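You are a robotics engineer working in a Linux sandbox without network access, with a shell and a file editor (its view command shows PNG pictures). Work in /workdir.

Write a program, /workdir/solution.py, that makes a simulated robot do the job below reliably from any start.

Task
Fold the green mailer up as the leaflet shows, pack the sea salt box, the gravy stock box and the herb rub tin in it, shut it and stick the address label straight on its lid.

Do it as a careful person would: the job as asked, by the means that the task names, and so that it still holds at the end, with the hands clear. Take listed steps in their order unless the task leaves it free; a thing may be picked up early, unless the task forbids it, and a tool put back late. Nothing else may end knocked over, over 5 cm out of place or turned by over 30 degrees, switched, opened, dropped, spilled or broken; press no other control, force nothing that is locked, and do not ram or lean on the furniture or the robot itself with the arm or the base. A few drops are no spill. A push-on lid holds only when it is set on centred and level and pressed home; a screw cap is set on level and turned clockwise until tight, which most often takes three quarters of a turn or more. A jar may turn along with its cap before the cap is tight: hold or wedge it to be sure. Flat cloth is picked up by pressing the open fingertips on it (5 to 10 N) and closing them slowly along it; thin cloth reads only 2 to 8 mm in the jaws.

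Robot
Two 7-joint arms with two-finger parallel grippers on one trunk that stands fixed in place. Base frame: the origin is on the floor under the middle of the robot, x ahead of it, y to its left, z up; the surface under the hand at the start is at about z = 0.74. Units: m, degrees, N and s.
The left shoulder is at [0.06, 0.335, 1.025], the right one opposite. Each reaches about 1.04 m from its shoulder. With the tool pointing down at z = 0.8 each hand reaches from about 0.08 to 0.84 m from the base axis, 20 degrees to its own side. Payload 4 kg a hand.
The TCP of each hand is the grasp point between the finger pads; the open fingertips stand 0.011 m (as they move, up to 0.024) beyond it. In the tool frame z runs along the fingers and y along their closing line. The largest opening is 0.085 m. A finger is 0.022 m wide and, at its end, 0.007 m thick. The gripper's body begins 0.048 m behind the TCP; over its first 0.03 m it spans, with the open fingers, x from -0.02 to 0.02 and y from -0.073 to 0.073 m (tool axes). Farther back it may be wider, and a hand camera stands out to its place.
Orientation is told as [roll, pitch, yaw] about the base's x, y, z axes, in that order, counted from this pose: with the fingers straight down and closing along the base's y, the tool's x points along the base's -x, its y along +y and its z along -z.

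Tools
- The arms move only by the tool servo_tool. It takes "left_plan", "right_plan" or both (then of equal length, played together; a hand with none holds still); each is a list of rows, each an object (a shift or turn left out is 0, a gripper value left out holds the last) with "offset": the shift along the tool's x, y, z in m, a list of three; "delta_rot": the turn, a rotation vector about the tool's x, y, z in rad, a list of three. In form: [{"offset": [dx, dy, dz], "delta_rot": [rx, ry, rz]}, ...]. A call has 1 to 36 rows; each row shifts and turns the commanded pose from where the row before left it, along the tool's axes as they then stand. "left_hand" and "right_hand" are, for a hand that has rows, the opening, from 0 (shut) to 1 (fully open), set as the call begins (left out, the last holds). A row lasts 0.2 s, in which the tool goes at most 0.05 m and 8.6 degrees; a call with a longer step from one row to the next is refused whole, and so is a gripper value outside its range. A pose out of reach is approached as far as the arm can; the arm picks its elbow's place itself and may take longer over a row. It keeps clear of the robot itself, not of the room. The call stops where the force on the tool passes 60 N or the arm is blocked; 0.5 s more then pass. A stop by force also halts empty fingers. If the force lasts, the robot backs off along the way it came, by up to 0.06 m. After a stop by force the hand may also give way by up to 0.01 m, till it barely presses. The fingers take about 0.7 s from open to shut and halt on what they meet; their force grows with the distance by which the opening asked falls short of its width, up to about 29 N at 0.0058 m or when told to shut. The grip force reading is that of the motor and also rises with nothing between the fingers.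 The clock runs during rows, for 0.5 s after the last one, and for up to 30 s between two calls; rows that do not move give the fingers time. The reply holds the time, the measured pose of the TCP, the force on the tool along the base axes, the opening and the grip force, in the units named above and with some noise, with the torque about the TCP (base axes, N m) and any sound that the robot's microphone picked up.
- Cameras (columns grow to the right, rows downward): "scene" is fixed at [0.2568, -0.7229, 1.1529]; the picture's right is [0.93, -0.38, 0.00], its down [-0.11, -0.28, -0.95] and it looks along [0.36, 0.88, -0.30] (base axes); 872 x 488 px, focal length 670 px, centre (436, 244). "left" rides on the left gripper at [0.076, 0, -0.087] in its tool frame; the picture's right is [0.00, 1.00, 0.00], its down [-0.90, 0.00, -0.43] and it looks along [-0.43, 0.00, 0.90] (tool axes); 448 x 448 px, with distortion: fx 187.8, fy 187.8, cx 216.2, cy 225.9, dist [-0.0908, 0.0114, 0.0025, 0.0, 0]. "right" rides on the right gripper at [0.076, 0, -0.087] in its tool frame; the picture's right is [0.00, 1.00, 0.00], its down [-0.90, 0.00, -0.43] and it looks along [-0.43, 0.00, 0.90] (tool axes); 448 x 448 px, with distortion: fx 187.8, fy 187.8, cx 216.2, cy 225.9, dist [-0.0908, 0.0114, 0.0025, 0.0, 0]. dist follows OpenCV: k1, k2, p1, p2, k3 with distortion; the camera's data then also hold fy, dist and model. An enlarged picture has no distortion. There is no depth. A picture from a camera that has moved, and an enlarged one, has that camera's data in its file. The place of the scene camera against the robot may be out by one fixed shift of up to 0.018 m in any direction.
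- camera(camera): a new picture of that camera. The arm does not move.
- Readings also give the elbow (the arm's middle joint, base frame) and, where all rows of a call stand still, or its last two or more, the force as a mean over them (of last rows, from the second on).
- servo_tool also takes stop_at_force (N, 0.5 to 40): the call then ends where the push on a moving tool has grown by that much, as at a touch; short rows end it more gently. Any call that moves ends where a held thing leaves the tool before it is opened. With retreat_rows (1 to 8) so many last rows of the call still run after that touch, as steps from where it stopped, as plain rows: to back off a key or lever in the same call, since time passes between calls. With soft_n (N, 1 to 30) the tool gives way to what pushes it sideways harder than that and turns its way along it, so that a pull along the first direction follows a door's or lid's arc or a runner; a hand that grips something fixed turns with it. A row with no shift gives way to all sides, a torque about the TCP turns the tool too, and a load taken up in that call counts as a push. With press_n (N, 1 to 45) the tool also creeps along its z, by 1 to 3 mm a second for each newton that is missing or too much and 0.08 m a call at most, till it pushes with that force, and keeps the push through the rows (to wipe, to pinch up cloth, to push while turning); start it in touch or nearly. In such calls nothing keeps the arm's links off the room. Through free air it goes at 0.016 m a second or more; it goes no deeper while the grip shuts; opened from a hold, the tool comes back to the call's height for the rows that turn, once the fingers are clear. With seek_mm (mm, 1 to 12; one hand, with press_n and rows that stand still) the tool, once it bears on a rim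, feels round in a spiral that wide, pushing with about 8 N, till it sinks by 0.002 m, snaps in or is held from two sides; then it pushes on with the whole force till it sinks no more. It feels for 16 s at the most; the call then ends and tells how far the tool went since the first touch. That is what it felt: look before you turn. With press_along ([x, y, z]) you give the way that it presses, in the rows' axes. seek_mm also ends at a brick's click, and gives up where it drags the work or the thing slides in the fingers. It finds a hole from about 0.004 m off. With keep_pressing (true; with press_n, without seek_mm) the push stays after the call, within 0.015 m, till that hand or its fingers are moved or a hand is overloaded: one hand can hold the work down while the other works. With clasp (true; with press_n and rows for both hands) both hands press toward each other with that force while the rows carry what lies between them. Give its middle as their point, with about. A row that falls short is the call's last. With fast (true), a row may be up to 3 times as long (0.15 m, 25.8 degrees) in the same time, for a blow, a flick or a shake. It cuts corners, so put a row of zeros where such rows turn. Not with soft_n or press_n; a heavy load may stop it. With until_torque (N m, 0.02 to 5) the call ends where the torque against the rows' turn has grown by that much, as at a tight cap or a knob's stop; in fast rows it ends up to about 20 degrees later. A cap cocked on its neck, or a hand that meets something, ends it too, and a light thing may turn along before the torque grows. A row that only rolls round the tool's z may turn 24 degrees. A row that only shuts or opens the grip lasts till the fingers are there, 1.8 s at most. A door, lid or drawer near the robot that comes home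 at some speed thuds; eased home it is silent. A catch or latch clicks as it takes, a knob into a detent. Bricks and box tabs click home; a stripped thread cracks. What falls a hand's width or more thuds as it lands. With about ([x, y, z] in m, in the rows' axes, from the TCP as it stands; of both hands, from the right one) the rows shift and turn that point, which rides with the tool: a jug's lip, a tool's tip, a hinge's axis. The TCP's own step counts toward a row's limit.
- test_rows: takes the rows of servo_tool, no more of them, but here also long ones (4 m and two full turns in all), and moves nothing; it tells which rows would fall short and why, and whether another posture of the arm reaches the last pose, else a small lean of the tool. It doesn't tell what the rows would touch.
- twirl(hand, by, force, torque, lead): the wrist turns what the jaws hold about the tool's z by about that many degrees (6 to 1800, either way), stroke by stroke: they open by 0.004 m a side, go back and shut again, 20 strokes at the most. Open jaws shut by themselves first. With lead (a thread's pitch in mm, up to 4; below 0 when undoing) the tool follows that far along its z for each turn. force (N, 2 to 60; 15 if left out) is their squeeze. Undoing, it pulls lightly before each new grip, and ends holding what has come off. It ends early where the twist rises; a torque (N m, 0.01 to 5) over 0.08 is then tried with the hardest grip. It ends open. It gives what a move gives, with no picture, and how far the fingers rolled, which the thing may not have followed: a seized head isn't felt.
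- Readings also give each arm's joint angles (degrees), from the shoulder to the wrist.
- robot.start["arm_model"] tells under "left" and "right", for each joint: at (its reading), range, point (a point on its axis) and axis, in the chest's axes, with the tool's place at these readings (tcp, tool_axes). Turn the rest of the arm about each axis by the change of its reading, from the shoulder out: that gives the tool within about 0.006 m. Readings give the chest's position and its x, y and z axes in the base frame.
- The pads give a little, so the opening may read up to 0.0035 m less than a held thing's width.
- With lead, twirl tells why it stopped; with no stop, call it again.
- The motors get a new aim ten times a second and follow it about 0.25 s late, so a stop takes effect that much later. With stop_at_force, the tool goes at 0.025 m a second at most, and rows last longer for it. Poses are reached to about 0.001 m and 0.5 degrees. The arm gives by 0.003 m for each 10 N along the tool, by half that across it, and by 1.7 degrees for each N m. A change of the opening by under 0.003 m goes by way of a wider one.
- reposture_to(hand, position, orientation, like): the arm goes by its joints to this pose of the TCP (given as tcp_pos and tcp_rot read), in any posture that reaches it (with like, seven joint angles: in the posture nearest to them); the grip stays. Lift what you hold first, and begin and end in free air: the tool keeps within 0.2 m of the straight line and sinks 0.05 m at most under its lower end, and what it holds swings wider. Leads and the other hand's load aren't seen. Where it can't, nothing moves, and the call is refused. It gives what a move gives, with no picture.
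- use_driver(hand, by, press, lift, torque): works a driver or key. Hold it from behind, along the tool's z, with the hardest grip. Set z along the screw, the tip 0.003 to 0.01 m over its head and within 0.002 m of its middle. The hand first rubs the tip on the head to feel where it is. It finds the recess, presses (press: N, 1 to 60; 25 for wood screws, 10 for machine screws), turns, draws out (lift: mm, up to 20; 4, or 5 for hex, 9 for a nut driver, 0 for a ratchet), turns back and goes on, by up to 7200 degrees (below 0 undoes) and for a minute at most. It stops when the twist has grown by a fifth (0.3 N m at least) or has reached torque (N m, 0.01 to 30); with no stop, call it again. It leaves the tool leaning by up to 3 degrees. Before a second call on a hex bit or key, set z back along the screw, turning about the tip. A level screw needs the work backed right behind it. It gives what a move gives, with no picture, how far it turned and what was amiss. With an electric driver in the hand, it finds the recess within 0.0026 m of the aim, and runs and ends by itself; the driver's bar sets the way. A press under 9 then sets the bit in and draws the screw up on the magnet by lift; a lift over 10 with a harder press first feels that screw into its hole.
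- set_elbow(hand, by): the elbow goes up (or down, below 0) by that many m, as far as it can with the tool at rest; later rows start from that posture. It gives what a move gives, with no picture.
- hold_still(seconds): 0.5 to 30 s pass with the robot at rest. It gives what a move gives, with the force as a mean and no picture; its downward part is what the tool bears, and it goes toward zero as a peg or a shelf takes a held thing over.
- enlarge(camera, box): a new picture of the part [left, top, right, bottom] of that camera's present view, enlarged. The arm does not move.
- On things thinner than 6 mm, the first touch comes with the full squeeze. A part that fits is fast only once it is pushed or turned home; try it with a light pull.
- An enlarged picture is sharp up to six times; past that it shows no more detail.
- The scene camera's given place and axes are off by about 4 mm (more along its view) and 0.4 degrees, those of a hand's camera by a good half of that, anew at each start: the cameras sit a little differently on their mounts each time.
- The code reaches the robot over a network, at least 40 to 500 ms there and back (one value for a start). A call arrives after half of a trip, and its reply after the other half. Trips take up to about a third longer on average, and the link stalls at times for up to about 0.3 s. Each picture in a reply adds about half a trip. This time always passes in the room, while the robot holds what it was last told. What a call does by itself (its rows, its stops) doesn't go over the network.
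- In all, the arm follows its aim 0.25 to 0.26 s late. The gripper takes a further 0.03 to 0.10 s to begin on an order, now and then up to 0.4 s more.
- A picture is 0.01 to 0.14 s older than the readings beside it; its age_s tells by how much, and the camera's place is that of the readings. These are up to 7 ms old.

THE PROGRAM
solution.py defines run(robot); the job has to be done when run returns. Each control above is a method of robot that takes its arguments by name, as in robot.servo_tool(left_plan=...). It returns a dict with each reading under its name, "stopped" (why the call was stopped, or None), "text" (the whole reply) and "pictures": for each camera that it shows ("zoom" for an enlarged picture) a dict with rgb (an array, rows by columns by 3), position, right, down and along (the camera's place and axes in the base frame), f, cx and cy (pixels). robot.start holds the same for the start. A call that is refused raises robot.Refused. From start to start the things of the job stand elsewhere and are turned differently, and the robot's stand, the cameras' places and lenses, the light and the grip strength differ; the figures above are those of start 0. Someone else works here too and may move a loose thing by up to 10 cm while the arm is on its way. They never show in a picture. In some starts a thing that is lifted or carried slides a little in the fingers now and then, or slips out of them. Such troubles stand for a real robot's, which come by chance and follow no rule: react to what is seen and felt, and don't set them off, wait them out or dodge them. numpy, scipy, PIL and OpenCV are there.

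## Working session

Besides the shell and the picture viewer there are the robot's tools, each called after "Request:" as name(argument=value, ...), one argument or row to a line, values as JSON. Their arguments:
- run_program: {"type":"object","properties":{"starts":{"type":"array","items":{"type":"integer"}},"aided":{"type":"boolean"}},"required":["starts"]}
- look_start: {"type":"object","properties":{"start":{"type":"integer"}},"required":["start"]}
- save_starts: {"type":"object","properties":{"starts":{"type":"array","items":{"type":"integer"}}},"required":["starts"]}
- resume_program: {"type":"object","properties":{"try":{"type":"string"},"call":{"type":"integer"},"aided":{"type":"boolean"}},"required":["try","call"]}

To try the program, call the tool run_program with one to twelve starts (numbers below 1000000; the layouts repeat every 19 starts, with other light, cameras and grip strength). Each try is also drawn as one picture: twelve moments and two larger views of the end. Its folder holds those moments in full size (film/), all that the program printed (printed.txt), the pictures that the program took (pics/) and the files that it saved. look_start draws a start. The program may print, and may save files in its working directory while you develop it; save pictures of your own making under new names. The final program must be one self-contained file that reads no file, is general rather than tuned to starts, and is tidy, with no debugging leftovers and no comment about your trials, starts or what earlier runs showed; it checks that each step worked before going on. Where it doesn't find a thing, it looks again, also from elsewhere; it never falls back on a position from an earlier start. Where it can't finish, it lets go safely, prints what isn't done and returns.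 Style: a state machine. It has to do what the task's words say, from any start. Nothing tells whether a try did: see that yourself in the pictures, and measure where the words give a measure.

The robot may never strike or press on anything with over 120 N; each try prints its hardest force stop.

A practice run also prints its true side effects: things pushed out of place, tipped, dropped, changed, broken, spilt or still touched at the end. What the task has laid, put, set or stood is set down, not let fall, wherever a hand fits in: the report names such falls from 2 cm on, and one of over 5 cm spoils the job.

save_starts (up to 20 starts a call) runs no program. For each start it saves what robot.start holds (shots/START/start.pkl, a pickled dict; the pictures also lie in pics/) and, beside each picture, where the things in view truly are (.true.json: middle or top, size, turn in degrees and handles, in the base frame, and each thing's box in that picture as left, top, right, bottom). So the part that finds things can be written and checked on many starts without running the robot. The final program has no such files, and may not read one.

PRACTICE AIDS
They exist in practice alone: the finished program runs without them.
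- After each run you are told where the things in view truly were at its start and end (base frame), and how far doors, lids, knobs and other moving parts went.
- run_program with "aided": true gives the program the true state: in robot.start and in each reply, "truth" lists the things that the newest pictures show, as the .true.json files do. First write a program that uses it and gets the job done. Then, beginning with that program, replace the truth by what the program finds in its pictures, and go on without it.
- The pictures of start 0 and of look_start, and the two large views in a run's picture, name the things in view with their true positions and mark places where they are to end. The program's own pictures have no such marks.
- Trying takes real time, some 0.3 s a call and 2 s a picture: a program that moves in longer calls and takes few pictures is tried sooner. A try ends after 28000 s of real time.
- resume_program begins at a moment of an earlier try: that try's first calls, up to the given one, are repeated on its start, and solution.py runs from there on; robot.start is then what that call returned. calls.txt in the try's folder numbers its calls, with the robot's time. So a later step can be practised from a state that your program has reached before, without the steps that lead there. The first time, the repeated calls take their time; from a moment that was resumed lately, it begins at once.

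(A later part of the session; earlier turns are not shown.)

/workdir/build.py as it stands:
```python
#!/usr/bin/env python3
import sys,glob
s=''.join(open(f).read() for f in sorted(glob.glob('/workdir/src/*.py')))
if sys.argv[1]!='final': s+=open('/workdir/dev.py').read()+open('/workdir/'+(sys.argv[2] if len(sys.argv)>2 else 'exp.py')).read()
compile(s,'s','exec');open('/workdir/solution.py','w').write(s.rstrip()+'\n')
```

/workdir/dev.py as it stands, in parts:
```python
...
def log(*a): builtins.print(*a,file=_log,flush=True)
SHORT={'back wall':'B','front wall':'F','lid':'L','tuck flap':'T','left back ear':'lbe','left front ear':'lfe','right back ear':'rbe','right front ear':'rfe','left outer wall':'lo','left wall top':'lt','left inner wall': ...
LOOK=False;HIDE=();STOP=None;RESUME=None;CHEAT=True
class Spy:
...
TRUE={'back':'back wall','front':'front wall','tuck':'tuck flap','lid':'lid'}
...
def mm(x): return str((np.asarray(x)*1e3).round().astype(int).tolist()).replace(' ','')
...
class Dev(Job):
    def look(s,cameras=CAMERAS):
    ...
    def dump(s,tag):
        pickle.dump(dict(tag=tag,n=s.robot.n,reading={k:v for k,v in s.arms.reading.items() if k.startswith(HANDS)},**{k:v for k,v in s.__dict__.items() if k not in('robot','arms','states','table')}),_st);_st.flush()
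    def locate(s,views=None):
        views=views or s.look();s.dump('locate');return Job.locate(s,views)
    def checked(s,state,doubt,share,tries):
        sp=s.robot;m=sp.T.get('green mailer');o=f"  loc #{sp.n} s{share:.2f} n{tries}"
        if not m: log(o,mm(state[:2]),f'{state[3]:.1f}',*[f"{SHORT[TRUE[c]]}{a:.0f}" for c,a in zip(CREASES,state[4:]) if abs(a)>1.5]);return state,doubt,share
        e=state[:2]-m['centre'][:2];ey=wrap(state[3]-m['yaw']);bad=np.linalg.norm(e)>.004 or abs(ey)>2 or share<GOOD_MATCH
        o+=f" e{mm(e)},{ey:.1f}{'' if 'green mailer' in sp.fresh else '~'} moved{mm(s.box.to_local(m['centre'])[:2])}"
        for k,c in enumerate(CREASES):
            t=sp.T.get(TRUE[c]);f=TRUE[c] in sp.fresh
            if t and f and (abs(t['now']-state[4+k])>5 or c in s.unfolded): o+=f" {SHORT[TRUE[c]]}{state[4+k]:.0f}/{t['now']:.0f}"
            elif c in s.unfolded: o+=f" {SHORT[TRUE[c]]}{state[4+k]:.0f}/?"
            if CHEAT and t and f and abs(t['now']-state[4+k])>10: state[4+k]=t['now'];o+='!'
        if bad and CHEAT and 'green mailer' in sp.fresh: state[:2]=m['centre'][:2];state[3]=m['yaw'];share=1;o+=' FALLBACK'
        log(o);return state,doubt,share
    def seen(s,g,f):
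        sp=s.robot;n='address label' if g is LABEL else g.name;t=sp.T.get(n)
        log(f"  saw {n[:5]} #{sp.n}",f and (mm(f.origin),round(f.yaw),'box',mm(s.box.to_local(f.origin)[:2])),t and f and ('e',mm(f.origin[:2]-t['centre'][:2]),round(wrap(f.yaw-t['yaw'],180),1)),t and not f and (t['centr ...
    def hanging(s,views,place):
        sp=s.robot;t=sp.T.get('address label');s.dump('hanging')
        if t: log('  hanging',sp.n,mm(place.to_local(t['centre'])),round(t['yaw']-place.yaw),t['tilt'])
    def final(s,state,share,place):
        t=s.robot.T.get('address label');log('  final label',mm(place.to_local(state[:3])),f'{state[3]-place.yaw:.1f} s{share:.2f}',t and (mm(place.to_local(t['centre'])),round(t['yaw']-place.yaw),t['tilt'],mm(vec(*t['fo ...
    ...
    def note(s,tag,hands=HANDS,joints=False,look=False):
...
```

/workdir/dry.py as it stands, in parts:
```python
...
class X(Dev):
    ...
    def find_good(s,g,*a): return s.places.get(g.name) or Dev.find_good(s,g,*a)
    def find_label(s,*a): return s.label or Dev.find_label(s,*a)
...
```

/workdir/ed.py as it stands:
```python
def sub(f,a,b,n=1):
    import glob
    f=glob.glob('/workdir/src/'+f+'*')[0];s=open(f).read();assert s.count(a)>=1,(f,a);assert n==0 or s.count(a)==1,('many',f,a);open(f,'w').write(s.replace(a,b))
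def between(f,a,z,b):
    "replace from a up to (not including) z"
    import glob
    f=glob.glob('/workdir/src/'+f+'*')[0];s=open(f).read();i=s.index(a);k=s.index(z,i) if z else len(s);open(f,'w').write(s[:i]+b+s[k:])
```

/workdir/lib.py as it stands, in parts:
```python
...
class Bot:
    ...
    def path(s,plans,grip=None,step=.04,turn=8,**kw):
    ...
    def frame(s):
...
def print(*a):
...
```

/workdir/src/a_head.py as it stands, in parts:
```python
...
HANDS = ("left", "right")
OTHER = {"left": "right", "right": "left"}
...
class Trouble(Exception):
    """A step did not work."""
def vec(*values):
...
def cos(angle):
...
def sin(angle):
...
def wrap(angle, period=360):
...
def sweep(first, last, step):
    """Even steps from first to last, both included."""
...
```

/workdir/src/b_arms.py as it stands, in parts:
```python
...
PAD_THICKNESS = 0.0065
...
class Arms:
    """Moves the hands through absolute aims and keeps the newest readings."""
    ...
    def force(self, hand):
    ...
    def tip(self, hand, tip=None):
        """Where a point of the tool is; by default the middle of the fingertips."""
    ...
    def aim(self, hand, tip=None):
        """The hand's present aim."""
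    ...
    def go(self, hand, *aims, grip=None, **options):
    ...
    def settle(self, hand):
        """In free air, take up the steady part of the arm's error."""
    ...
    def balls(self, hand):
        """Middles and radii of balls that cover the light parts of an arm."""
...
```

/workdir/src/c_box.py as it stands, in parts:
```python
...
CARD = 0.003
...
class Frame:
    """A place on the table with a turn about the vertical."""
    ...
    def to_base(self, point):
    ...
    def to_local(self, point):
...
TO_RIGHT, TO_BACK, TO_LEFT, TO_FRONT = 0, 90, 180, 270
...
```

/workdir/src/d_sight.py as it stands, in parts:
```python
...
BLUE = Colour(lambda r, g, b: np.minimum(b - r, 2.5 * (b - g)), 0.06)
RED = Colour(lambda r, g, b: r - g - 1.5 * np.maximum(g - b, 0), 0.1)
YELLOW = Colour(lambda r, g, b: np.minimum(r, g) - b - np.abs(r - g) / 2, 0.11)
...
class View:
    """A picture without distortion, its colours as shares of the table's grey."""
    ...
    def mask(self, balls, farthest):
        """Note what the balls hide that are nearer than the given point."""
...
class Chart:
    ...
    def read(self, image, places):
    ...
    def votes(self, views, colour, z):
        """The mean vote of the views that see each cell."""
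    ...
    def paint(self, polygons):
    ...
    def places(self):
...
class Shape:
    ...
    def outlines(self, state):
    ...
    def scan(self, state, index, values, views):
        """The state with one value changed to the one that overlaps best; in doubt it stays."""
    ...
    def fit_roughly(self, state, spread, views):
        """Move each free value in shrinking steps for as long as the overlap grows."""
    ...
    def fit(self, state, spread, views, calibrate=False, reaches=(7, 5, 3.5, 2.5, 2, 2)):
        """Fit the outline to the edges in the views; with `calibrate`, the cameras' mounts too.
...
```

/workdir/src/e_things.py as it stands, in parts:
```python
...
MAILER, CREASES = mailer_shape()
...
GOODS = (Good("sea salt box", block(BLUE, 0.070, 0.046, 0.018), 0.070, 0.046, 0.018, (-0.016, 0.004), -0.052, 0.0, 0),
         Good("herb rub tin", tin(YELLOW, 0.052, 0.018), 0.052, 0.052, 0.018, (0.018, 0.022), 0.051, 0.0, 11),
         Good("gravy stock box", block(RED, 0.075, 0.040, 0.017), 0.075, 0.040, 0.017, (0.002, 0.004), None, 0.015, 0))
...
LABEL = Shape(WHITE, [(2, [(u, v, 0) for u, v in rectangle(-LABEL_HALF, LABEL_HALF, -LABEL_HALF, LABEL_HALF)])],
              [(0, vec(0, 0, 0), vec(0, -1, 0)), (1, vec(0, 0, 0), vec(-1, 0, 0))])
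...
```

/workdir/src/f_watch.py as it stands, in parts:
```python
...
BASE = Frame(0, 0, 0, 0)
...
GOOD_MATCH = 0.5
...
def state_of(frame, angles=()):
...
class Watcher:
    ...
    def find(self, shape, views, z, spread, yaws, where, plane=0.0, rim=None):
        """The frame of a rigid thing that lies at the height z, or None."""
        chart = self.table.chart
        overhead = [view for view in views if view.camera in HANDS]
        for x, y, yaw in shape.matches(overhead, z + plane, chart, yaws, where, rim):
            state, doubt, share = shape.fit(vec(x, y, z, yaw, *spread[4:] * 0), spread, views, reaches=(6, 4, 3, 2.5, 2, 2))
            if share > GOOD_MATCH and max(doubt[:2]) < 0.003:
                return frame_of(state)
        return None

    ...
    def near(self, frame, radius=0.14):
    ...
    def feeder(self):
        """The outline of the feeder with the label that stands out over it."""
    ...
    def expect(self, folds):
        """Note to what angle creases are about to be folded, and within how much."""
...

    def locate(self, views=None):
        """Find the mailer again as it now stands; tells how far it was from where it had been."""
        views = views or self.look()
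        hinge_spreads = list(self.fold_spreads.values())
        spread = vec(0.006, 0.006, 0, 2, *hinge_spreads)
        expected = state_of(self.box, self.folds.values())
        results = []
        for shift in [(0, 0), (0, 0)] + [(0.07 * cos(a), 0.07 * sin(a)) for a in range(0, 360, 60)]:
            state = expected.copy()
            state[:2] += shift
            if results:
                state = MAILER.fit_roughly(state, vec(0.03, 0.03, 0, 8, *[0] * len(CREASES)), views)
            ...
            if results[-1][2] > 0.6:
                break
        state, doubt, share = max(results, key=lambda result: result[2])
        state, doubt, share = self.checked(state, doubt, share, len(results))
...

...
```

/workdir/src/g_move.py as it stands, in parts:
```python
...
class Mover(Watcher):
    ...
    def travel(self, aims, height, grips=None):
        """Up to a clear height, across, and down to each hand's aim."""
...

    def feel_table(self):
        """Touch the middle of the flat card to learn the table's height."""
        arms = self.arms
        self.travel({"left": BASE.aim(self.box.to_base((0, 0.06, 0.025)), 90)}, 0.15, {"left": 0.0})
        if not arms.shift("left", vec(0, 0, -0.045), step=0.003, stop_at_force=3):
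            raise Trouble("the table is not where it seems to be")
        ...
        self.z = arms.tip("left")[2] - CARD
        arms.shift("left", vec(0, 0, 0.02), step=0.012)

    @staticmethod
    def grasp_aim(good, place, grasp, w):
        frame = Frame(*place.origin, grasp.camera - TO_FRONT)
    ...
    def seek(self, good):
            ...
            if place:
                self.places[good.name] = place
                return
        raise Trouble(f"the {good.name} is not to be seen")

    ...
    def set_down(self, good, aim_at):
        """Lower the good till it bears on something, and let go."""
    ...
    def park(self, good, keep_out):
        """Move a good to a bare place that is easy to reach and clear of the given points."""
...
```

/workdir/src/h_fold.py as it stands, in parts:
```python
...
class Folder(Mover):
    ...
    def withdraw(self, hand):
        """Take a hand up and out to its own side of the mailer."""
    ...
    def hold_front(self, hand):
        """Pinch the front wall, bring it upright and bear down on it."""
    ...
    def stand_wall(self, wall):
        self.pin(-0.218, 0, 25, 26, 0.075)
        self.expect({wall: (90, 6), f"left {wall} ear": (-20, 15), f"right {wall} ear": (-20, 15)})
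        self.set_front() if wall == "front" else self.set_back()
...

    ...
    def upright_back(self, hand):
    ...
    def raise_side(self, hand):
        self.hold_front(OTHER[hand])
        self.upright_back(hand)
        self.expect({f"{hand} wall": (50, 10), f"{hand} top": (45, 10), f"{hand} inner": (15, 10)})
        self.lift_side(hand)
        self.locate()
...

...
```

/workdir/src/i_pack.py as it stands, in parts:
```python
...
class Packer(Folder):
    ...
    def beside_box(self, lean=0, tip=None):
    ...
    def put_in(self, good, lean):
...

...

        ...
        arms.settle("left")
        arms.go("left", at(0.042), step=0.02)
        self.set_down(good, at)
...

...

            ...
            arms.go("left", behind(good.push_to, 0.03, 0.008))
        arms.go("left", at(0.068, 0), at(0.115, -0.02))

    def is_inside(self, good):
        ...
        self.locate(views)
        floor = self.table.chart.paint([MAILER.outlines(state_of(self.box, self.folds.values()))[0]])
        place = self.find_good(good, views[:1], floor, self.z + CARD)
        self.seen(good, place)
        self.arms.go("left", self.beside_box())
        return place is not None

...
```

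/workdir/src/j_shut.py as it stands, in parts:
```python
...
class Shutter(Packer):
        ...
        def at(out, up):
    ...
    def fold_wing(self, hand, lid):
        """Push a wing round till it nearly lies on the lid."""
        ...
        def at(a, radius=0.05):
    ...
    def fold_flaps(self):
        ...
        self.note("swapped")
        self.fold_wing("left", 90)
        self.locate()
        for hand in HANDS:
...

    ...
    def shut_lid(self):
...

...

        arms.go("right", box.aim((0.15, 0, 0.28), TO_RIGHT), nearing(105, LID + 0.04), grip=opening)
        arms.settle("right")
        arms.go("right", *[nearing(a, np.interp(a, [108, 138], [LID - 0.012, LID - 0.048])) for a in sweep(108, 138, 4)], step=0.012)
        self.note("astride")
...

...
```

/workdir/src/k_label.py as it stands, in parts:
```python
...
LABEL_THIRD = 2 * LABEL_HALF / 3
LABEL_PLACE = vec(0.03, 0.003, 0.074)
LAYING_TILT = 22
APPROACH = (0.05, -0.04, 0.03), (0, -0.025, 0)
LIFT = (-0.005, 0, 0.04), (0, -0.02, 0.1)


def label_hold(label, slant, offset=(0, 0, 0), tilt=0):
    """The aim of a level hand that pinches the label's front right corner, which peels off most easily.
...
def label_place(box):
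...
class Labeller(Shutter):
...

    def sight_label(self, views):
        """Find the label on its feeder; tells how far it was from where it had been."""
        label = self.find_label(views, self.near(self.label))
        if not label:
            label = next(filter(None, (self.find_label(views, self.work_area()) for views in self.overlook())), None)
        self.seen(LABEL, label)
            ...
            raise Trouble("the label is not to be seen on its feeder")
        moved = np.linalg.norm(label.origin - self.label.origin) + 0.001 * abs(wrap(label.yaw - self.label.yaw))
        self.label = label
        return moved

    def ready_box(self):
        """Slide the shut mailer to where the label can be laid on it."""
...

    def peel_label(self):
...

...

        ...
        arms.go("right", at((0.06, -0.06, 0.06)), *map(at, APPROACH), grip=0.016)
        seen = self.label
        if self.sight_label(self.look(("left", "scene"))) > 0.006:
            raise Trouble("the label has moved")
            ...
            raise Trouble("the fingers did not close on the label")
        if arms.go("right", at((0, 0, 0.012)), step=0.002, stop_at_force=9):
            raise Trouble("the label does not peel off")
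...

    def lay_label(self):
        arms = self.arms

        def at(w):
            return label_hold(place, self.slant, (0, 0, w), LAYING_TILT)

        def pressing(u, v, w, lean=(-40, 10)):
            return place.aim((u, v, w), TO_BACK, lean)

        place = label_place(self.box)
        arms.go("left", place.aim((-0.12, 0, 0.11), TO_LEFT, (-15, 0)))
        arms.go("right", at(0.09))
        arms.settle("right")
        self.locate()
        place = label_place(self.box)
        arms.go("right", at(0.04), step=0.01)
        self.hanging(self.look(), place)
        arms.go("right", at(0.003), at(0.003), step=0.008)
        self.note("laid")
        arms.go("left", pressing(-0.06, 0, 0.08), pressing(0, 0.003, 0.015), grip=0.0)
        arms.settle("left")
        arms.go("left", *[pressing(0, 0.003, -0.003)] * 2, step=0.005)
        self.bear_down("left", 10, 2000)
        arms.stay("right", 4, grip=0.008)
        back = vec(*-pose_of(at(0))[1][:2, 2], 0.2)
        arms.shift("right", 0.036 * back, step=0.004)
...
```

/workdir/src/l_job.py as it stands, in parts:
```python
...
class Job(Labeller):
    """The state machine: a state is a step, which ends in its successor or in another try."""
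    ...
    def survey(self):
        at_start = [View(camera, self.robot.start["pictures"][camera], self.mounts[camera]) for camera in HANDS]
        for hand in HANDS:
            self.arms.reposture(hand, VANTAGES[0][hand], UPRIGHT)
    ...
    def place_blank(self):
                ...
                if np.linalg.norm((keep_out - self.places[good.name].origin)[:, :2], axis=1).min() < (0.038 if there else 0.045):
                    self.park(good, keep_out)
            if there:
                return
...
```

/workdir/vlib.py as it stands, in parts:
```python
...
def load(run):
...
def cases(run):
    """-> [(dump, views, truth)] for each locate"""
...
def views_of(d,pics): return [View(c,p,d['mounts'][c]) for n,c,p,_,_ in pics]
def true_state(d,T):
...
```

View /workdir/m0.png

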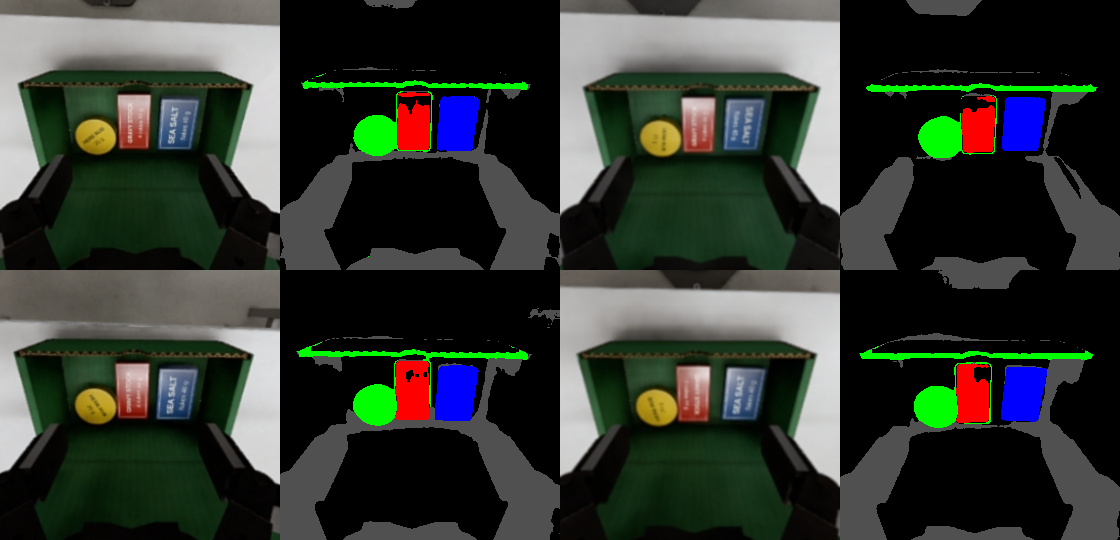

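```bash
cd /workdir; python3 - <<'E'
from ed import *
sub('d_','np.maximum(g - b, 0), 0.1)','np.maximum(g - b, 0), 0.055)')
between('f_','    def locate(self','        state, doubt, share = max(','''    def locate(self, views=None, held=False):
        """Find the mailer again as it now stands; tells how far it was from where it had been."""
        views = views or self.look()
        free = vec(0.006, 0.006, 0, 2) * (0.02 if held else 1)
        spread = vec(*free, *self.fold_spreads.values())
        rough = vec(*free, *[self.fold_spreads[name] * (name in self.unfolded) for name in CREASES])
        expected = state_of(self.box, self.folds.values())
        shifts = [(0, 0)] if held else [(0, 0), (0, 0)] + [(0.07 * cos(a), 0.07 * sin(a)) for a in range(0, 360, 60)]
        results = []
        for shift in shifts:
            state = expected.copy()
            state[:2] += shift
            if results:
                state = MAILER.fit_roughly(state, vec(0.03, 0.03, 0, 8, *[0] * len(CREASES)), views)
            for name, before in self.unfolded.items():
                low, high = sorted((before, self.folds[name]))
                state = MAILER.scan(state, 4 + CREASES.index(name), sweep(low - 10, high + 10, 8), views)
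            results.append(MAILER.fit(MAILER.fit_roughly(state, rough, views), spread, views))
            if results[-1][2] > 0.6:
                break
''')
sub('g_','''        self.travel({"left": BASE.aim(self.box.to_base((0, 0.06, 0.025)), 90)}, 0.15, {"left": 0.0})
''','''        self.stand_aside()
        self.travel({"left": BASE.aim(self.box.to_base((0, 0.06, 0.025)), 90)}, 0.15, {"left": 0.0})
''')
sub('g_','''        arms.shift("left", vec(0, 0, 0.02), step=0.012)
''','''        arms.shift("left", vec(0, 0, 0.02), step=0.012)
        if self.locate() > 0.02:
            raise Trouble("the mailer has moved")
''')
sub('g_','''    def feel_table(self):''','''    def stand_aside(self):
        """Give the left hand the room over the middle of the table."""
        if self.arms.tip("right")[1] > -0.2:
            self.travel({"right": BASE.aim((0.5, -0.28, self.z + 0.25), 0)}, 0.25)

    def feel_table(self):''')
sub('g_','''                self.places[good.name] = place
                return
''','''                self.places[good.name] = place
                return self.stand_aside()
''')
sub('l_','''                    self.park(good, keep_out)
''','''                    self.stand_aside()
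                    self.park(good, keep_out)
''')
sub('l_','''for camera in HANDS]
        for hand''','''for camera in HANDS if not self.failures]
        for hand''')
sub('h_','''f"left {wall} ear": (-20, 15), f"right {wall} ear": (-20, 15)}''','''f"left {wall} ear": (-30, 8), f"right {wall} ear": (-30, 8)}''')
sub('h_','''        self.hold_front(OTHER[hand])
        self.upright_back(hand)
        self.expect({f"{hand} wall": (55''','''        self.hold_front(OTHER[hand])
        self.upright_back(hand)
        self.withdraw(hand)
        self.expect({f"{hand} wall": (55''')
sub('j_','''        self.fold_wing("left", 90)
        self.locate()''','''        self.fold_wing("left", 90)
        self.locate(held=True)''')
# packing
between('i_','        arms.go("left", at(0.042), step=0.02)','        arms.go("left", at(0.068, 0)','''        arms.go("left", at(0.05), step=0.02)
        self.set_down(good, at)
        if good.push_to is not None:
            side = np.sign(good.push_to)

            def behind(u, w, clear=0.0):
                return self.box.aim((u - side * (good.width / 2 + PAD_THICKNESS + clear), v, w), TO_FRONT, (side * -4, -lean))

            arms.go("left", *[behind(u, 0.04, 0.008)] * 3, grip=0.0, step=0.015)
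            if not arms.go("left", behind(u, 0.016, 0.006), step=0.005, stop_at_force=5):
                arms.go("left", behind(good.push_to, 0.016), step=0.005, stop_at_force=5)
            self.note("pushed", ["left"])
            arms.shift("left", self.box.axes @ vec(-side * 0.006, 0, 0.014))
''')
between('i_','        floor = self.table','        self.arms.go("left", self.beside_box())\n        return','''        chart = self.table.chart
        floor = chart.paint([MAILER.outlines(state_of(self.box, self.folds.values()))[0]])
        shown = floor * (chart.votes(views[:1], good.shape.colour, self.z + CARD + good.height) > 0)
        area = cv2.morphologyEx(shown, cv2.MORPH_OPEN, np.ones((3, 3))).sum() * chart.cell ** 2
        self.note(f"area {area * 1e4:.0f}", [])
''')
sub('i_','return place is not None','return area > 0.6 * good.width * good.height')
# label
between('k_','    def sight_label','        if not label:\n            label = next','''    def label_at(self, frame, views, raised=(0, 0), spread=(0.003, 0.003, 0.001, 2, 0, 0)):
        """The label's state close to a frame, or None if it is not there."""
        state, _, share = LABEL.fit(state_of(frame, raised), vec(*spread), views)
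        self.note(f"label {share:.2f} {mm(frame.to_local(state[:3]))} {state[3] - frame.yaw:.1f}", [])
        return state if share > GOOD_MATCH else None

    def sight_label(self, views):
        """Find the label on its feeder."""
        label = self.find_label(views, self.near(self.label))
''')
between('k_','        moved = np.linalg.norm(label.origin','    def ready_box','''        self.label = label

''')
between('k_','        seen = self.label\n','        arms.settle("right")\n        arms.go("right", at(), ','''        state = self.label_at(self.label, self.look(("left", "scene")))
        if state is None or np.linalg.norm(state[:3] - self.label.origin) > 0.005:
            raise Trouble("the label has moved")
''')
between('k_','        if arms.go("right", at((0, 0, 0.012))','    def lay_label','''        arms.go("right", *[at((0, 0, 0.01))] * 3, step=0.002)
        self.note("lifted")
        if arms.force("right")[2] < -4:
            arms.go("right", at(), step=0.003)
            raise Trouble("the label does not peel off")
        arms.go("right", *map(at, LIFT), step=0.012)
        self.note("peeled")
        state = self.label_at(self.label, self.look(("left", "scene")))
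        if state is not None and np.linalg.norm(state[:3] - self.label.origin) < 0.005:
            raise Trouble("the label is still on its feeder")

''')
between('k_','        def at(w):\n            return label_hold(place','        arms.go("right", at(0.003)','''        def at(w):
            return label_hold(laid, self.slant, (0, 0, w), LAYING_TILT)

        def pressing(u, v, w, lean=(-40, 10)):
            return place.aim((u, v, w), TO_BACK, lean)

        laid = place = label_place(self.box)
        arms.go("left", place.aim((-0.12, 0, 0.11), TO_LEFT, (-15, 0)))
        arms.go("right", at(0.09))
        arms.settle("right")
        self.locate()
        laid = place = label_place(self.box)
        wanted = Frame(*place.to_base(HANGING), place.yaw + HANGING_TURN)
        for _ in range(3):
            arms.go("right", at(0.04), at(0.04), step=0.01)
            state = self.hanging_label(wanted)
            off, turned = (wanted.origin - state[:3]) * (1, 1, 0), wrap(wanted.yaw - state[3], 90)
            laid = Frame(*laid.origin + off, laid.yaw + turned)
            if np.linalg.norm(off) < 0.004 and abs(turned) < 3:
                break
        arms.go("right", at(0.035))
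''')
sub('k_','''    def lay_label(self):''','''    def hanging_label(self, wanted):
        """The state of the label as it hangs from the hand over the lid."""
        views = self.look(("left", "scene"))
        spread, fits = vec(0.008, 0.008, 0.004, 6, 4, 4), []
        for u, v, turned in product((0, -0.012, 0.012), (0, -0.012, 0.012), (0, -12, 12)):
            fits.append(LABEL.fit(vec(*wanted.to_base((u, v, 0)), wanted.yaw + turned, *HANGING_SLOPES), spread, views))
            if fits[-1][2] > 0.75:
                break
        state, _, share = max(fits, key=lambda fit: fit[2])
        self.hanging(state, share, wanted)
        if share < GOOD_MATCH:
            raise Trouble("the label is not seen hanging from the hand")
        return state

    def lay_label(self):''')
sub('k_','''LAYING_TILT = 22
''','''LAYING_TILT = 22
# Where the label has to hang over its place, and how, for it to land there.
HANGING, HANGING_TURN, HANGING_SLOPES = (0.005, -0.002, 0.028), 2, (26, 10)
''')
sub('k_','vec(0.03, 0.003, 0.074)','vec(0.027, 0.003, 0.074)')
s=open('/workdir/dev.py').read()
i=s.index("    def hanging(");k=s.index("    def final(")
s=s[:i]+"""    def hanging(s,state,share,place):
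        sp=s.robot;t=sp.T.get('address label');s.dump('hanging')
        log('  hanging',sp.n,mm(place.to_local(state[:3])),(state[3:]-(place.yaw,0,0)).round(1),f's{share:.2f}',t and (mm(place.to_local(t['centre'])),round(t['yaw']-place.yaw),t['tilt']))
"""+s[k:]
s=s.replace("""    def locate(s,views=None):
        views=views or s.look();s.dump('locate');return Job.locate(s,views)""","""    def locate(s,views=None,held=False):
        views=views or s.look();s.dump('held' if held else 'locate');return Job.locate(s,views,held)""").replace('CHEAT=True','CHEAT=False')
s=s.replace("if CHEAT and t and f and abs(t['now']-state[4+k])>10: state[4+k]=t['now'];o+='!'","if t and f and abs(t['now']-state[4+k])>10: o+='!'")
s=s.replace("        log(o);return state,doubt,share\n    def seen","        log(o+' BAD'*bool(bad));return state,doubt,share\n    def seen")
open('/workdir/dev.py','w').write(s)
s=open('/workdir/dry.py').read().replace('def locate(s,views=None):','def label_at(s,f,*a): return state_of(f,(0,0))\n    def locate(s,views=None,held=False):');open('/workdir/dry.py','w').write(s)
E
cat > tloc.py <<'E'
"""offline replay of locate on dumped cases: tloc.py run-glob"""
exec(open('/workdir/vlib.py').read())
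class Off(Job):
    def __init__(s,d):
        s.__dict__.update(pickle.loads(pickle.dumps(d)));s.arms=Arms.__new__(Arms);s.arms.reading=d['reading']
    def checked(s,state,doubt,share,n): s.out=state,share,n;return state,doubt,1
def masked(j,d,pics):
    V=views_of(d,pics)
    for v,h in product(V,HANDS):
        if v.camera!=h: v.mask(j.arms.balls(h),j.box.origin)
    return V
if __name__=='__main__':
  for run in sorted(glob.glob(f'/workdir/runs/{sys.argv[1]}')):
    run=os.path.basename(run);E=[];t0=time.time()
    for d,pics,T in cases(run):
        if d['tag']=='hanging' or 'green mailer' not in T: continue
        j=Off(d);j.locate(masked(j,d,pics),d['tag']=='held');s,share,n=j.out;t=true_state(d,T)
        e=(s-t);e[3]=wrap(e[3]);E.append([np.linalg.norm(e[:2])*1e3,abs(e[3]),share])
        bad=[f"{SHORT[TRUE[c]]}{s[4+k]:.0f}/{t[4+k]:.0f}" for k,c in enumerate(CREASES) if TRUE[c] in T and abs(e[4+k])>8 and d['fold_spreads'][c]]
        if bad or E[-1][0]>2.5 or E[-1][1]>1 or share<.6: print(run,d['n'],f"e{E[-1][0]:.1f} y{e[3]:.1f} s{share:.2f} n{n}",*bad)
    if E: print(run,len(E),np.mean(E,0).round(2),round(time.time()-t0))
E
cat > tgoods.py <<'E'
exec(open('/workdir/vlib.py').read())
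for run in sorted(glob.glob(f'/workdir/runs/{sys.argv[1]}')):
    run=os.path.basename(run);D=load(run);fs=sorted(glob.glob(f'/workdir/runs/{run}/state_*.pkl'),key=os.path.getmtime)
    st=pickle.load(open(fs[-1],'rb'))
    if not st['table']: continue
    j=Job.__new__(Job);j.__dict__.update(st);o=[]
    for a,b in zip(D,D[1:]):
        if a[1]=='left' and b[1]=='scene' and b[0]==a[0]+1 and a[3].startswith(('pack','slide')):
            V=[View(x[1],x[2],j.mounts[x[1]]) for x in (a,b)]
            g=min([g for g in GOODS if g.name in a[4]],key=lambda g:np.linalg.norm(vec(*a[4][g.name]['centre'])-a[2]['position']-.17*vec(*a[2]['along'])));t=a[4][g.name]
            f=j.find_good(g,V,j.near(Frame(*t['centre'],0)))
            o.append(g.name[0]+(f"{np.linalg.norm(f.origin[:2]-t['centre'][:2])*1e3:.0f}" if f else '-'))
    print(run,*o)
E
(python3 tgoods.py '064_*' > /tmp/o1 2>&1 &) ; python3 tloc.py '064_*'; cat /tmp/o1; ./build.py dev && python3 dry.py 5 2>&1 | head -2
```

```text
064_start1 68 e1.3 y0.3 s0.84 n1 rw-9/1
064_start1 116 e0.8 y0.3 s0.68 n1 lbe-9/-38
064_start1 390 e2.8 y0.3 s0.88 n1
064_start1 31 [1.03 0.35 0.75] 8
064_start13 160 e0.2 y-0.1 s0.64 n1 lt60/52
064_start13 345 e3.3 y0.4 s0.76 n1
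064_start13 400 e3.8 y1.9 s0.58 n8
064_start13 32 [0.88 0.37 0.71] 8
064_start18 89 e1.2 y-0.6 s0.76 n1 lbe-3/-33
064_start18 322 e3.2 y0.4 s0.78 n1
064_start18 374 e3.3 y0.4 s0.64 n1
064_start18 395 e3.9 y0.5 s0.61 n1
064_start18 31 [1.2  0.24 0.73] 7
064_start5 129 e0.3 y-0.2 s0.82 n1 lbe-5/-36
064_start5 182 e1.8 y0.1 s0.68 n6 li14/28
064_start5 287 e0.3 y-0.1 s0.66 n1 rw-9/1
064_start5 305 e1.0 y-0.1 s0.66 n1 rw-10/1
064_start5 413 e5.5 y0.2 s0.86 n1
064_start5 35 [0.94 0.18 0.75] 9
064_start9 307 e2.4 y-0.2 s0.75 n1 T13/1
064_start9 30 [1.02 0.23 0.76] 7
064_start1 s1 s2 s1 s2 s1 h1 h0 g1 g1
064_start13 g2 g2 s2 s2 h2 h2 g1 g2 g1
064_start17
064_start18 s1 s2 h2 h2 g0 g1
064_start5 g1 g3 g1 s2 s2 h1 h1 g2 g2 g0 g0
064_start9 s1 s1 s1 s1 h1 h2 g0 g1
The label is not seen lying straight on the lid.
The mailer is folded, packed, shut and labelled.
```

```bash
cd /workdir && ls && ls src && wc -l src/* solution.py && cat exp.py && cat build.py
```

```text
__pycache__
bak
build.py
dev.py
dry.py
ed.py
exp.py
exp_hold.py
exp_label.py
geo0.py
ik.py
jumps.py
last.sh
lay.py
lib.py
m0.png
m1.png
mont.py
ortho.py
pics
runs
shots
solution.py
src
start0
tgoods.py
tloc.py
vlib.py
a_head.py
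b_arms.py
c_box.py
d_sight.py
e_things.py
e_v_table.py
f_watch.py
g_move.py
h_fold.py
i_pack.py
j_shut.py
k_label.py
l_job.py
    55 src/a_head.py
   223 src/b_arms.py
    35 src/c_box.py
   318 src/d_sight.py
    57 src/e_things.py
    60 src/e_v_table.py
   136 src/f_watch.py
   239 src/g_move.py
   349 src/h_fold.py
    65 src/i_pack.py
   176 src/j_shut.py
   173 src/k_label.py
   126 src/l_job.py
  2107 solution.py
  4119 total
MOST_FAILURES=2
#!/usr/bin/env python3
import sys,glob
s=''.join(open(f).read() for f in sorted(glob.glob('/workdir/src/*.py')))
if sys.argv[1]!='final': s+=open('/workdir/dev.py').read()+open('/workdir/'+(sys.argv[2] if len(sys.argv)>2 else 'exp.py')).read()
compile(s,'s','exec');open('/workdir/solution.py','w').write(s.rstrip()+'\n')
```

Request:
run_program(
  starts=[0,2,3,4,6,7,8,10,11,17,9,18],
  aided=true,
)

```text
start 0: the program ran to its end; ended at 814 s after 491 calls; force stops 0; side effects: none; picture: runs/065_start0/film.png
truly, at the start (base frame, m): green mailer middle [0.474, 0.119, 0.741], turned -81.0 degrees; sea salt box middle [0.483, 0.575, 0.749], turned -89.0 degrees; green mailer inside top [0.478, 0.119, 0.743], turned -81.0 degrees; gravy stock box middle [0.614, 0.458, 0.748], turned 16.0 degrees; herb rub tin middle [0.524, 0.415, 0.749], turned 77.0 degrees; address label middle [0.693, -0.25, 0.815], turned -96.0 degrees; green mailer right front ear middle [0.401, -0.016, 0.741], turned to -0.0 degrees (shut 90.0, open 0.0); green mailer left inner wall middle [0.44, 0.33, 0.741], turned to 0.0 degrees (shut 90.0, open 0.0); green mailer front wall middle [0.38, 0.103, 0.741], turned to -0.0 degrees (shut 90.0, open 0.0); green mailer right outer wall middle [0.496, -0.015, 0.741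], turned to -0.0 degrees (shut 90.0, open 0.0); green mailer right wall top middle [0.502, -0.054, 0.741], turned to 0.0 degrees (shut 90.0, open 0.0); green mailer right inner wall middle [0.508, -0.093, 0.741], turned to 0.0 degrees (shut 90.0, open 0.0); green mailer left wall top middle [0.446, 0.291, 0.741], turned to 0.0 degrees (shut 90.0, open 0.0); green mailer left outer wall middle [0.453, 0.252, 0.741], turned to -0.0 degrees (shut 90.0, open 0.0); green mailer right back ear middle [0.586, 0.014, 0.741], turned to 0.0 degrees (shut 90.0, open 0.0); green mailer left back ear middle [0.548, 0.253, 0.741], turned to 0.0 degrees (shut 90.0, open 0.0)
truly, at the end (base frame, m): green mailer middle [0.456, 0.059, 0.741], turned -89.0 degrees; address label middle [0.457, 0.037, 0.814], turned -86.0 degrees; green mailer right wall top middle [0.458, -0.037, 0.815], turned to 83.0 degrees (shut 90.0, open 0.0); green mailer left wall top middle [0.454, 0.154, 0.815], turned to 81.7 degrees (shut 90.0, open 0.0); green mailer right lid wing middle [0.46, -0.029, 0.785], turned to 89.2 degrees (shut 90.0, open 0.0); green mailer left lid wing middle [0.456, 0.146, 0.785], turned to 89.2 degrees (shut 90.0, open 0.0); green mailer right outer wall middle [0.458, -0.04, 0.778], turned to 89.7 degrees (shut 90.0, open 0.0); green mailer left outer wall middle [0.454, 0.157, 0.778], turned to 89.7 degrees (shut 90.0, open 0.0); green mailer right inner wall middle [0.458, -0.033, 0.779], turned to 96.4 degrees (shut 90.0, open 0.0); green mailer left inner wall middle [0.454, 0.15, 0.78], turned to 97.7 degrees (shut 90.0, open 0.0); green mailer lid middle [0.457, 0.059, 0.812], turned to 91.3 degrees (shut 90.0, open 0.0); green mailer back wall middle [0.515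, 0.06, 0.778], turned to 91.0 degrees (shut 90.0, open 0.0); green mailer front wall middle [0.397, 0.057, 0.778], turned to 89.2 degrees (shut 90.0, open 0.0); label feeder middle [0.73, -0.254, 0.777], turned -96.0 degrees
truly, parts that move: green mailer right front ear turns from 90 (shut) to 0 (open) degrees: -0 at the start, -42 to 167.2 on the way, 89.5 at the end; green mailer left inner wall turns from 90 (shut) to 0 (open) degrees: 0 at the start, 0 to 113.6 on the way, 97.7 at the end; green mailer front wall turns from 90 (shut) to 0 (open) degrees: -0 at the start, -0 to 153.2 on the way, 89.2 at the end; green mailer right outer wall turns from 90 (shut) to 0 (open) degrees: -0 at the start, -0 to 90.5 on the way, 89.7 at the end; green mailer right wall top turns from 90 (shut) to 0 (open) degrees: 0 at the start, 0 to 99.6 on the way, 83 at the end; green mailer right inner wall turns from 90 (shut) to 0 (open) degrees: 0 at the start, 0 to 119.3 on the way, 96.4 at the end; green mailer left wall top turns from 90 (shut) to 0 (open) degrees: 0 at the start, -0.5 to 100.1 on the way, 81.7 at the end; green mailer left outer wall turns from 90 (shut) to 0 (open) degrees: -0 at the start, -0 to 90.4 on the way, 89.7 at the end
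Could not find the things: not all things are to be seen.
Could not peel the label: the label has moved.
Could not lay the label on the lid: the label is not seen hanging from the hand.
The mailer is folded, packed, shut and labelled.

start 2: the program ran to its end; ended at 751 s after 448 calls; force stops 0; side effects: none; picture: runs/065_start2/film.png
truly, at the start (base frame, m): green mailer middle [0.391, 0.046, 0.741], turned -69.0 degrees; sea salt box middle [0.394, 0.42, 0.749], turned 15.0 degrees; green mailer inside top [0.394, 0.047, 0.743], turned -69.0 degrees; gravy stock box middle [0.493, 0.38, 0.748], turned 147.0 degrees; herb rub tin middle [0.619, 0.333, 0.749], turned -29.0 degrees; address label middle [0.637, -0.264, 0.815], turned -84.0 degrees; green mailer right front ear middle [0.347, -0.101, 0.741], turned to -0.0 degrees (shut 90.0, open 0.0); green mailer right outer wall middle [0.44, -0.08, 0.741], turned to -0.0 degrees (shut 90.0, open 0.0); green mailer front wall middle [0.302, 0.011, 0.741], turned to -0.0 degrees (shut 90.0, open 0.0); green mailer right wall top middle [0.454, -0.117, 0.741], turned to 0.0 degrees (shut 90.0, open 0.0); green mailer right back ear middle [0.523, -0.033, 0.741], turned to 0.0 degrees (shut 90.0, open 0.0); green mailer back wall middle [0.48, 0.081, 0.741], turned to -0.0 degrees (shut 90.0, open 0.0); green mailer right inner wall middle [0.469, -0.153, 0.741], turned to 0.0 degrees (shut 90.0, open 0.0); green mailer left front ear middle [0.259, 0.125, 0.741], turned to -0.0 degrees (shut 90.0, open 0.0); green mailer left outer wall middle [0.342, 0.172, 0.741], turned to -0.0 degrees (shut 90.0, open 0.0); green mailer left lid wing middle [0.526, 0.221, 0.741], turned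 to 0.0 degrees (shut 90.0, open 0.0)
truly, at the end (base frame, m): green mailer middle [0.388, 0.047, 0.741], turned -88.0 degrees; address label middle [0.39, 0.02, 0.814], turned -88.0 degrees; green mailer right wall top middle [0.391, -0.048, 0.815], turned to 87.3 degrees (shut 90.0, open 0.0); green mailer left wall top middle [0.385, 0.143, 0.815], turned to 81.4 degrees (shut 90.0, open 0.0); green mailer right back ear middle [0.423, -0.047, 0.776], turned to 89.5 degrees (shut 90.0, open 0.0); green mailer right lid wing middle [0.392, -0.04, 0.785], turned to 89.2 degrees (shut 90.0, open 0.0); green mailer right outer wall middle [0.391, -0.051, 0.778], turned to 89.6 degrees (shut 90.0, open 0.0); green mailer right inner wall middle [0.391, -0.044, 0.779], turned to 92.2 degrees (shut 90.0, open 0.0); green mailer left back ear middle [0.417, 0.144, 0.776], turned to 89.5 degrees (shut 90.0, open 0.0); green mailer left lid wing middle [0.387, 0.135, 0.785], turned to 89.2 degrees (shut 90.0, open 0.0); green mailer left outer wall middle [0.385, 0.146, 0.778], turned to 89.7 degrees (shut 90.0, open 0.0); green mailer left inner wall middle [0.385, 0.139, 0.78], turned to 97.9 degrees (shut 90.0, open 0.0); green mailer right front ear middle [0.358, -0.049, 0.777], turned to 89.5 degrees (shut 90.0, open 0.0); green mailer lid middle [0.388, 0.047, 0.812], turned to 91.4 degrees (shut 90.0, open 0.0); label feeder middle [0.674, -0.26, 0.777], turned -84.0 degrees; green mailer back wall middle [0.446, 0.049, 0.778], turned to 90.9 degrees (shut 90.0, open 0.0)
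truly, parts that move: green mailer right front ear turns from 90 (shut) to 0 (open) degrees: -0 at the start, -45.8 to 166 on the way, 89.5 at the end; green mailer right outer wall turns from 90 (shut) to 0 (open) degrees: -0 at the start, -0 to 90.4 on the way, 89.6 at the end; green mailer front wall turns from 90 (shut) to 0 (open) degrees: -0 at the start, -0 to 154.2 on the way, 89.2 at the end; green mailer right wall top turns from 90 (shut) to 0 (open) degrees: 0 at the start, 0 to 99.9 on the way, 87.3 at the end; green mailer right back ear turns from 90 (shut) to 0 (open) degrees: 0 at the start, -76.1 to 168.9 on the way, 89.5 at the end; green mailer back wall turns from 90 (shut) to 0 (open) degrees: -0 at the start, -0 to 162.2 on the way, 90.9 at the end; green mailer right inner wall turns from 90 (shut) to 0 (open) degrees: 0 at the start, 0 to 107.5 on the way, 92.2 at the end; green mailer left front ear turns from 90 (shut) to 0 (open) degrees: -0 at the start, -45.8 to 168.1 on the way, 89.5 at the end
Could not pack the gravy stock box: the gravy stock box slipped out of the hand.
The mailer is folded, packed, shut and labelled.

start 3: the program ran to its end; ended at 430 s after 235 calls; force stops 0; side effects: none; picture: runs/065_start3/film.png
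truly, at the start (base frame, m): green mailer middle [0.528, 0.033, 0.741], turned -89.0 degrees; sea salt box middle [0.39, 0.292, 0.749], turned -86.0 degrees; green mailer inside top [0.532, 0.033, 0.743], turned -89.0 degrees; gravy stock box middle [0.488, 0.372, 0.748], turned 174.0 degrees; herb rub tin middle [0.386, 0.44, 0.749], turned -158.0 degrees; address label middle [0.587, -0.286, 0.815], turned -96.0 degrees; green mailer front wall middle [0.432, 0.033, 0.741], turned to -0.0 degrees (shut 90.0, open 0.0); green mailer right front ear middle [0.435, -0.089, 0.741], turned to -0.0 degrees (shut 90.0, open 0.0); green mailer left inner wall middle [0.526, 0.247, 0.741], turned to 0.0 degrees (shut 90.0, open 0.0); green mailer right outer wall middle [0.529, -0.102, 0.741], turned to -0.0 degrees (shut 90.0, open 0.0); green mailer left wall top middle [0.526, 0.208, 0.741], turned to 0.0 degrees (shut 90.0, open 0.0); green mailer left front ear middle [0.432, 0.154, 0.741], turned to -0.0 degrees (shut 90.0, open 0.0); green mailer right wall top middle [0.529, -0.141, 0.741], turned to 0.0 degrees (shut 90.0, open 0.0); green mailer right inner wall middle [0.53, -0.181, 0.741], turned to 0.0 degrees (shut 90.0, open 0.0); green mailer left outer wall middle [0.526, 0.168, 0.741], turned to -0.0 degrees (shut 90.0, open 0.0); green mailer back wall middle [0.623, 0.034, 0.741], turned to -0.0 degrees (shut 90.0, open 0.0)
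truly, at the end (base frame, m): green mailer middle [0.45, 0.078, 0.741], turned -89.0 degrees; sea salt box middle [0.6, 0.357, 0.749], turned -60.0 degrees; green mailer inside top [0.454, 0.078, 0.743], turned -89.0 degrees; gravy stock box middle [0.496, 0.435, 0.748], turned 120.0 degrees; herb rub tin middle [0.386, 0.44, 0.749], turned -158.0 degrees; address label middle [0.587, -0.286, 0.815], turned -96.0 degrees; green mailer right inner wall middle [0.453, -0.136, 0.742], turned to 0.1 degrees (shut 90.0, open 0.0); green mailer left lid wing middle [0.509, 0.193, 0.872], turned to 1.1 degrees (shut 90.0, open 0.0); green mailer right lid wing middle [0.513, -0.036, 0.872], turned to 0.0 degrees (shut 90.0, open 0.0); green mailer right wall top middle [0.452, -0.097, 0.742], turned to 0.2 degrees (shut 90.0, open 0.0); green mailer left wall top middle [0.448, 0.173, 0.815], turned to 81.1 degrees (shut 90.0, open 0.0); green mailer right outer wall middle [0.452, -0.057, 0.742], turned to 0.4 degrees (shut 90.0, open 0.0); green mailer left outer wall middle [0.448, 0.176, 0.778], turned to 89.7 degrees (shut 90.0, open 0.0); green mailer right front ear middle [0.419, -0.018, 0.777], turned to 89.1 degrees (shut 90.0, open 0.0); green mailer right back ear middle [0.484, -0.018, 0.777], turned to 87.8 degrees (shut 90.0, open 0.0); label feeder middle [0.624, -0.29, 0.777], turned -96.0 degrees
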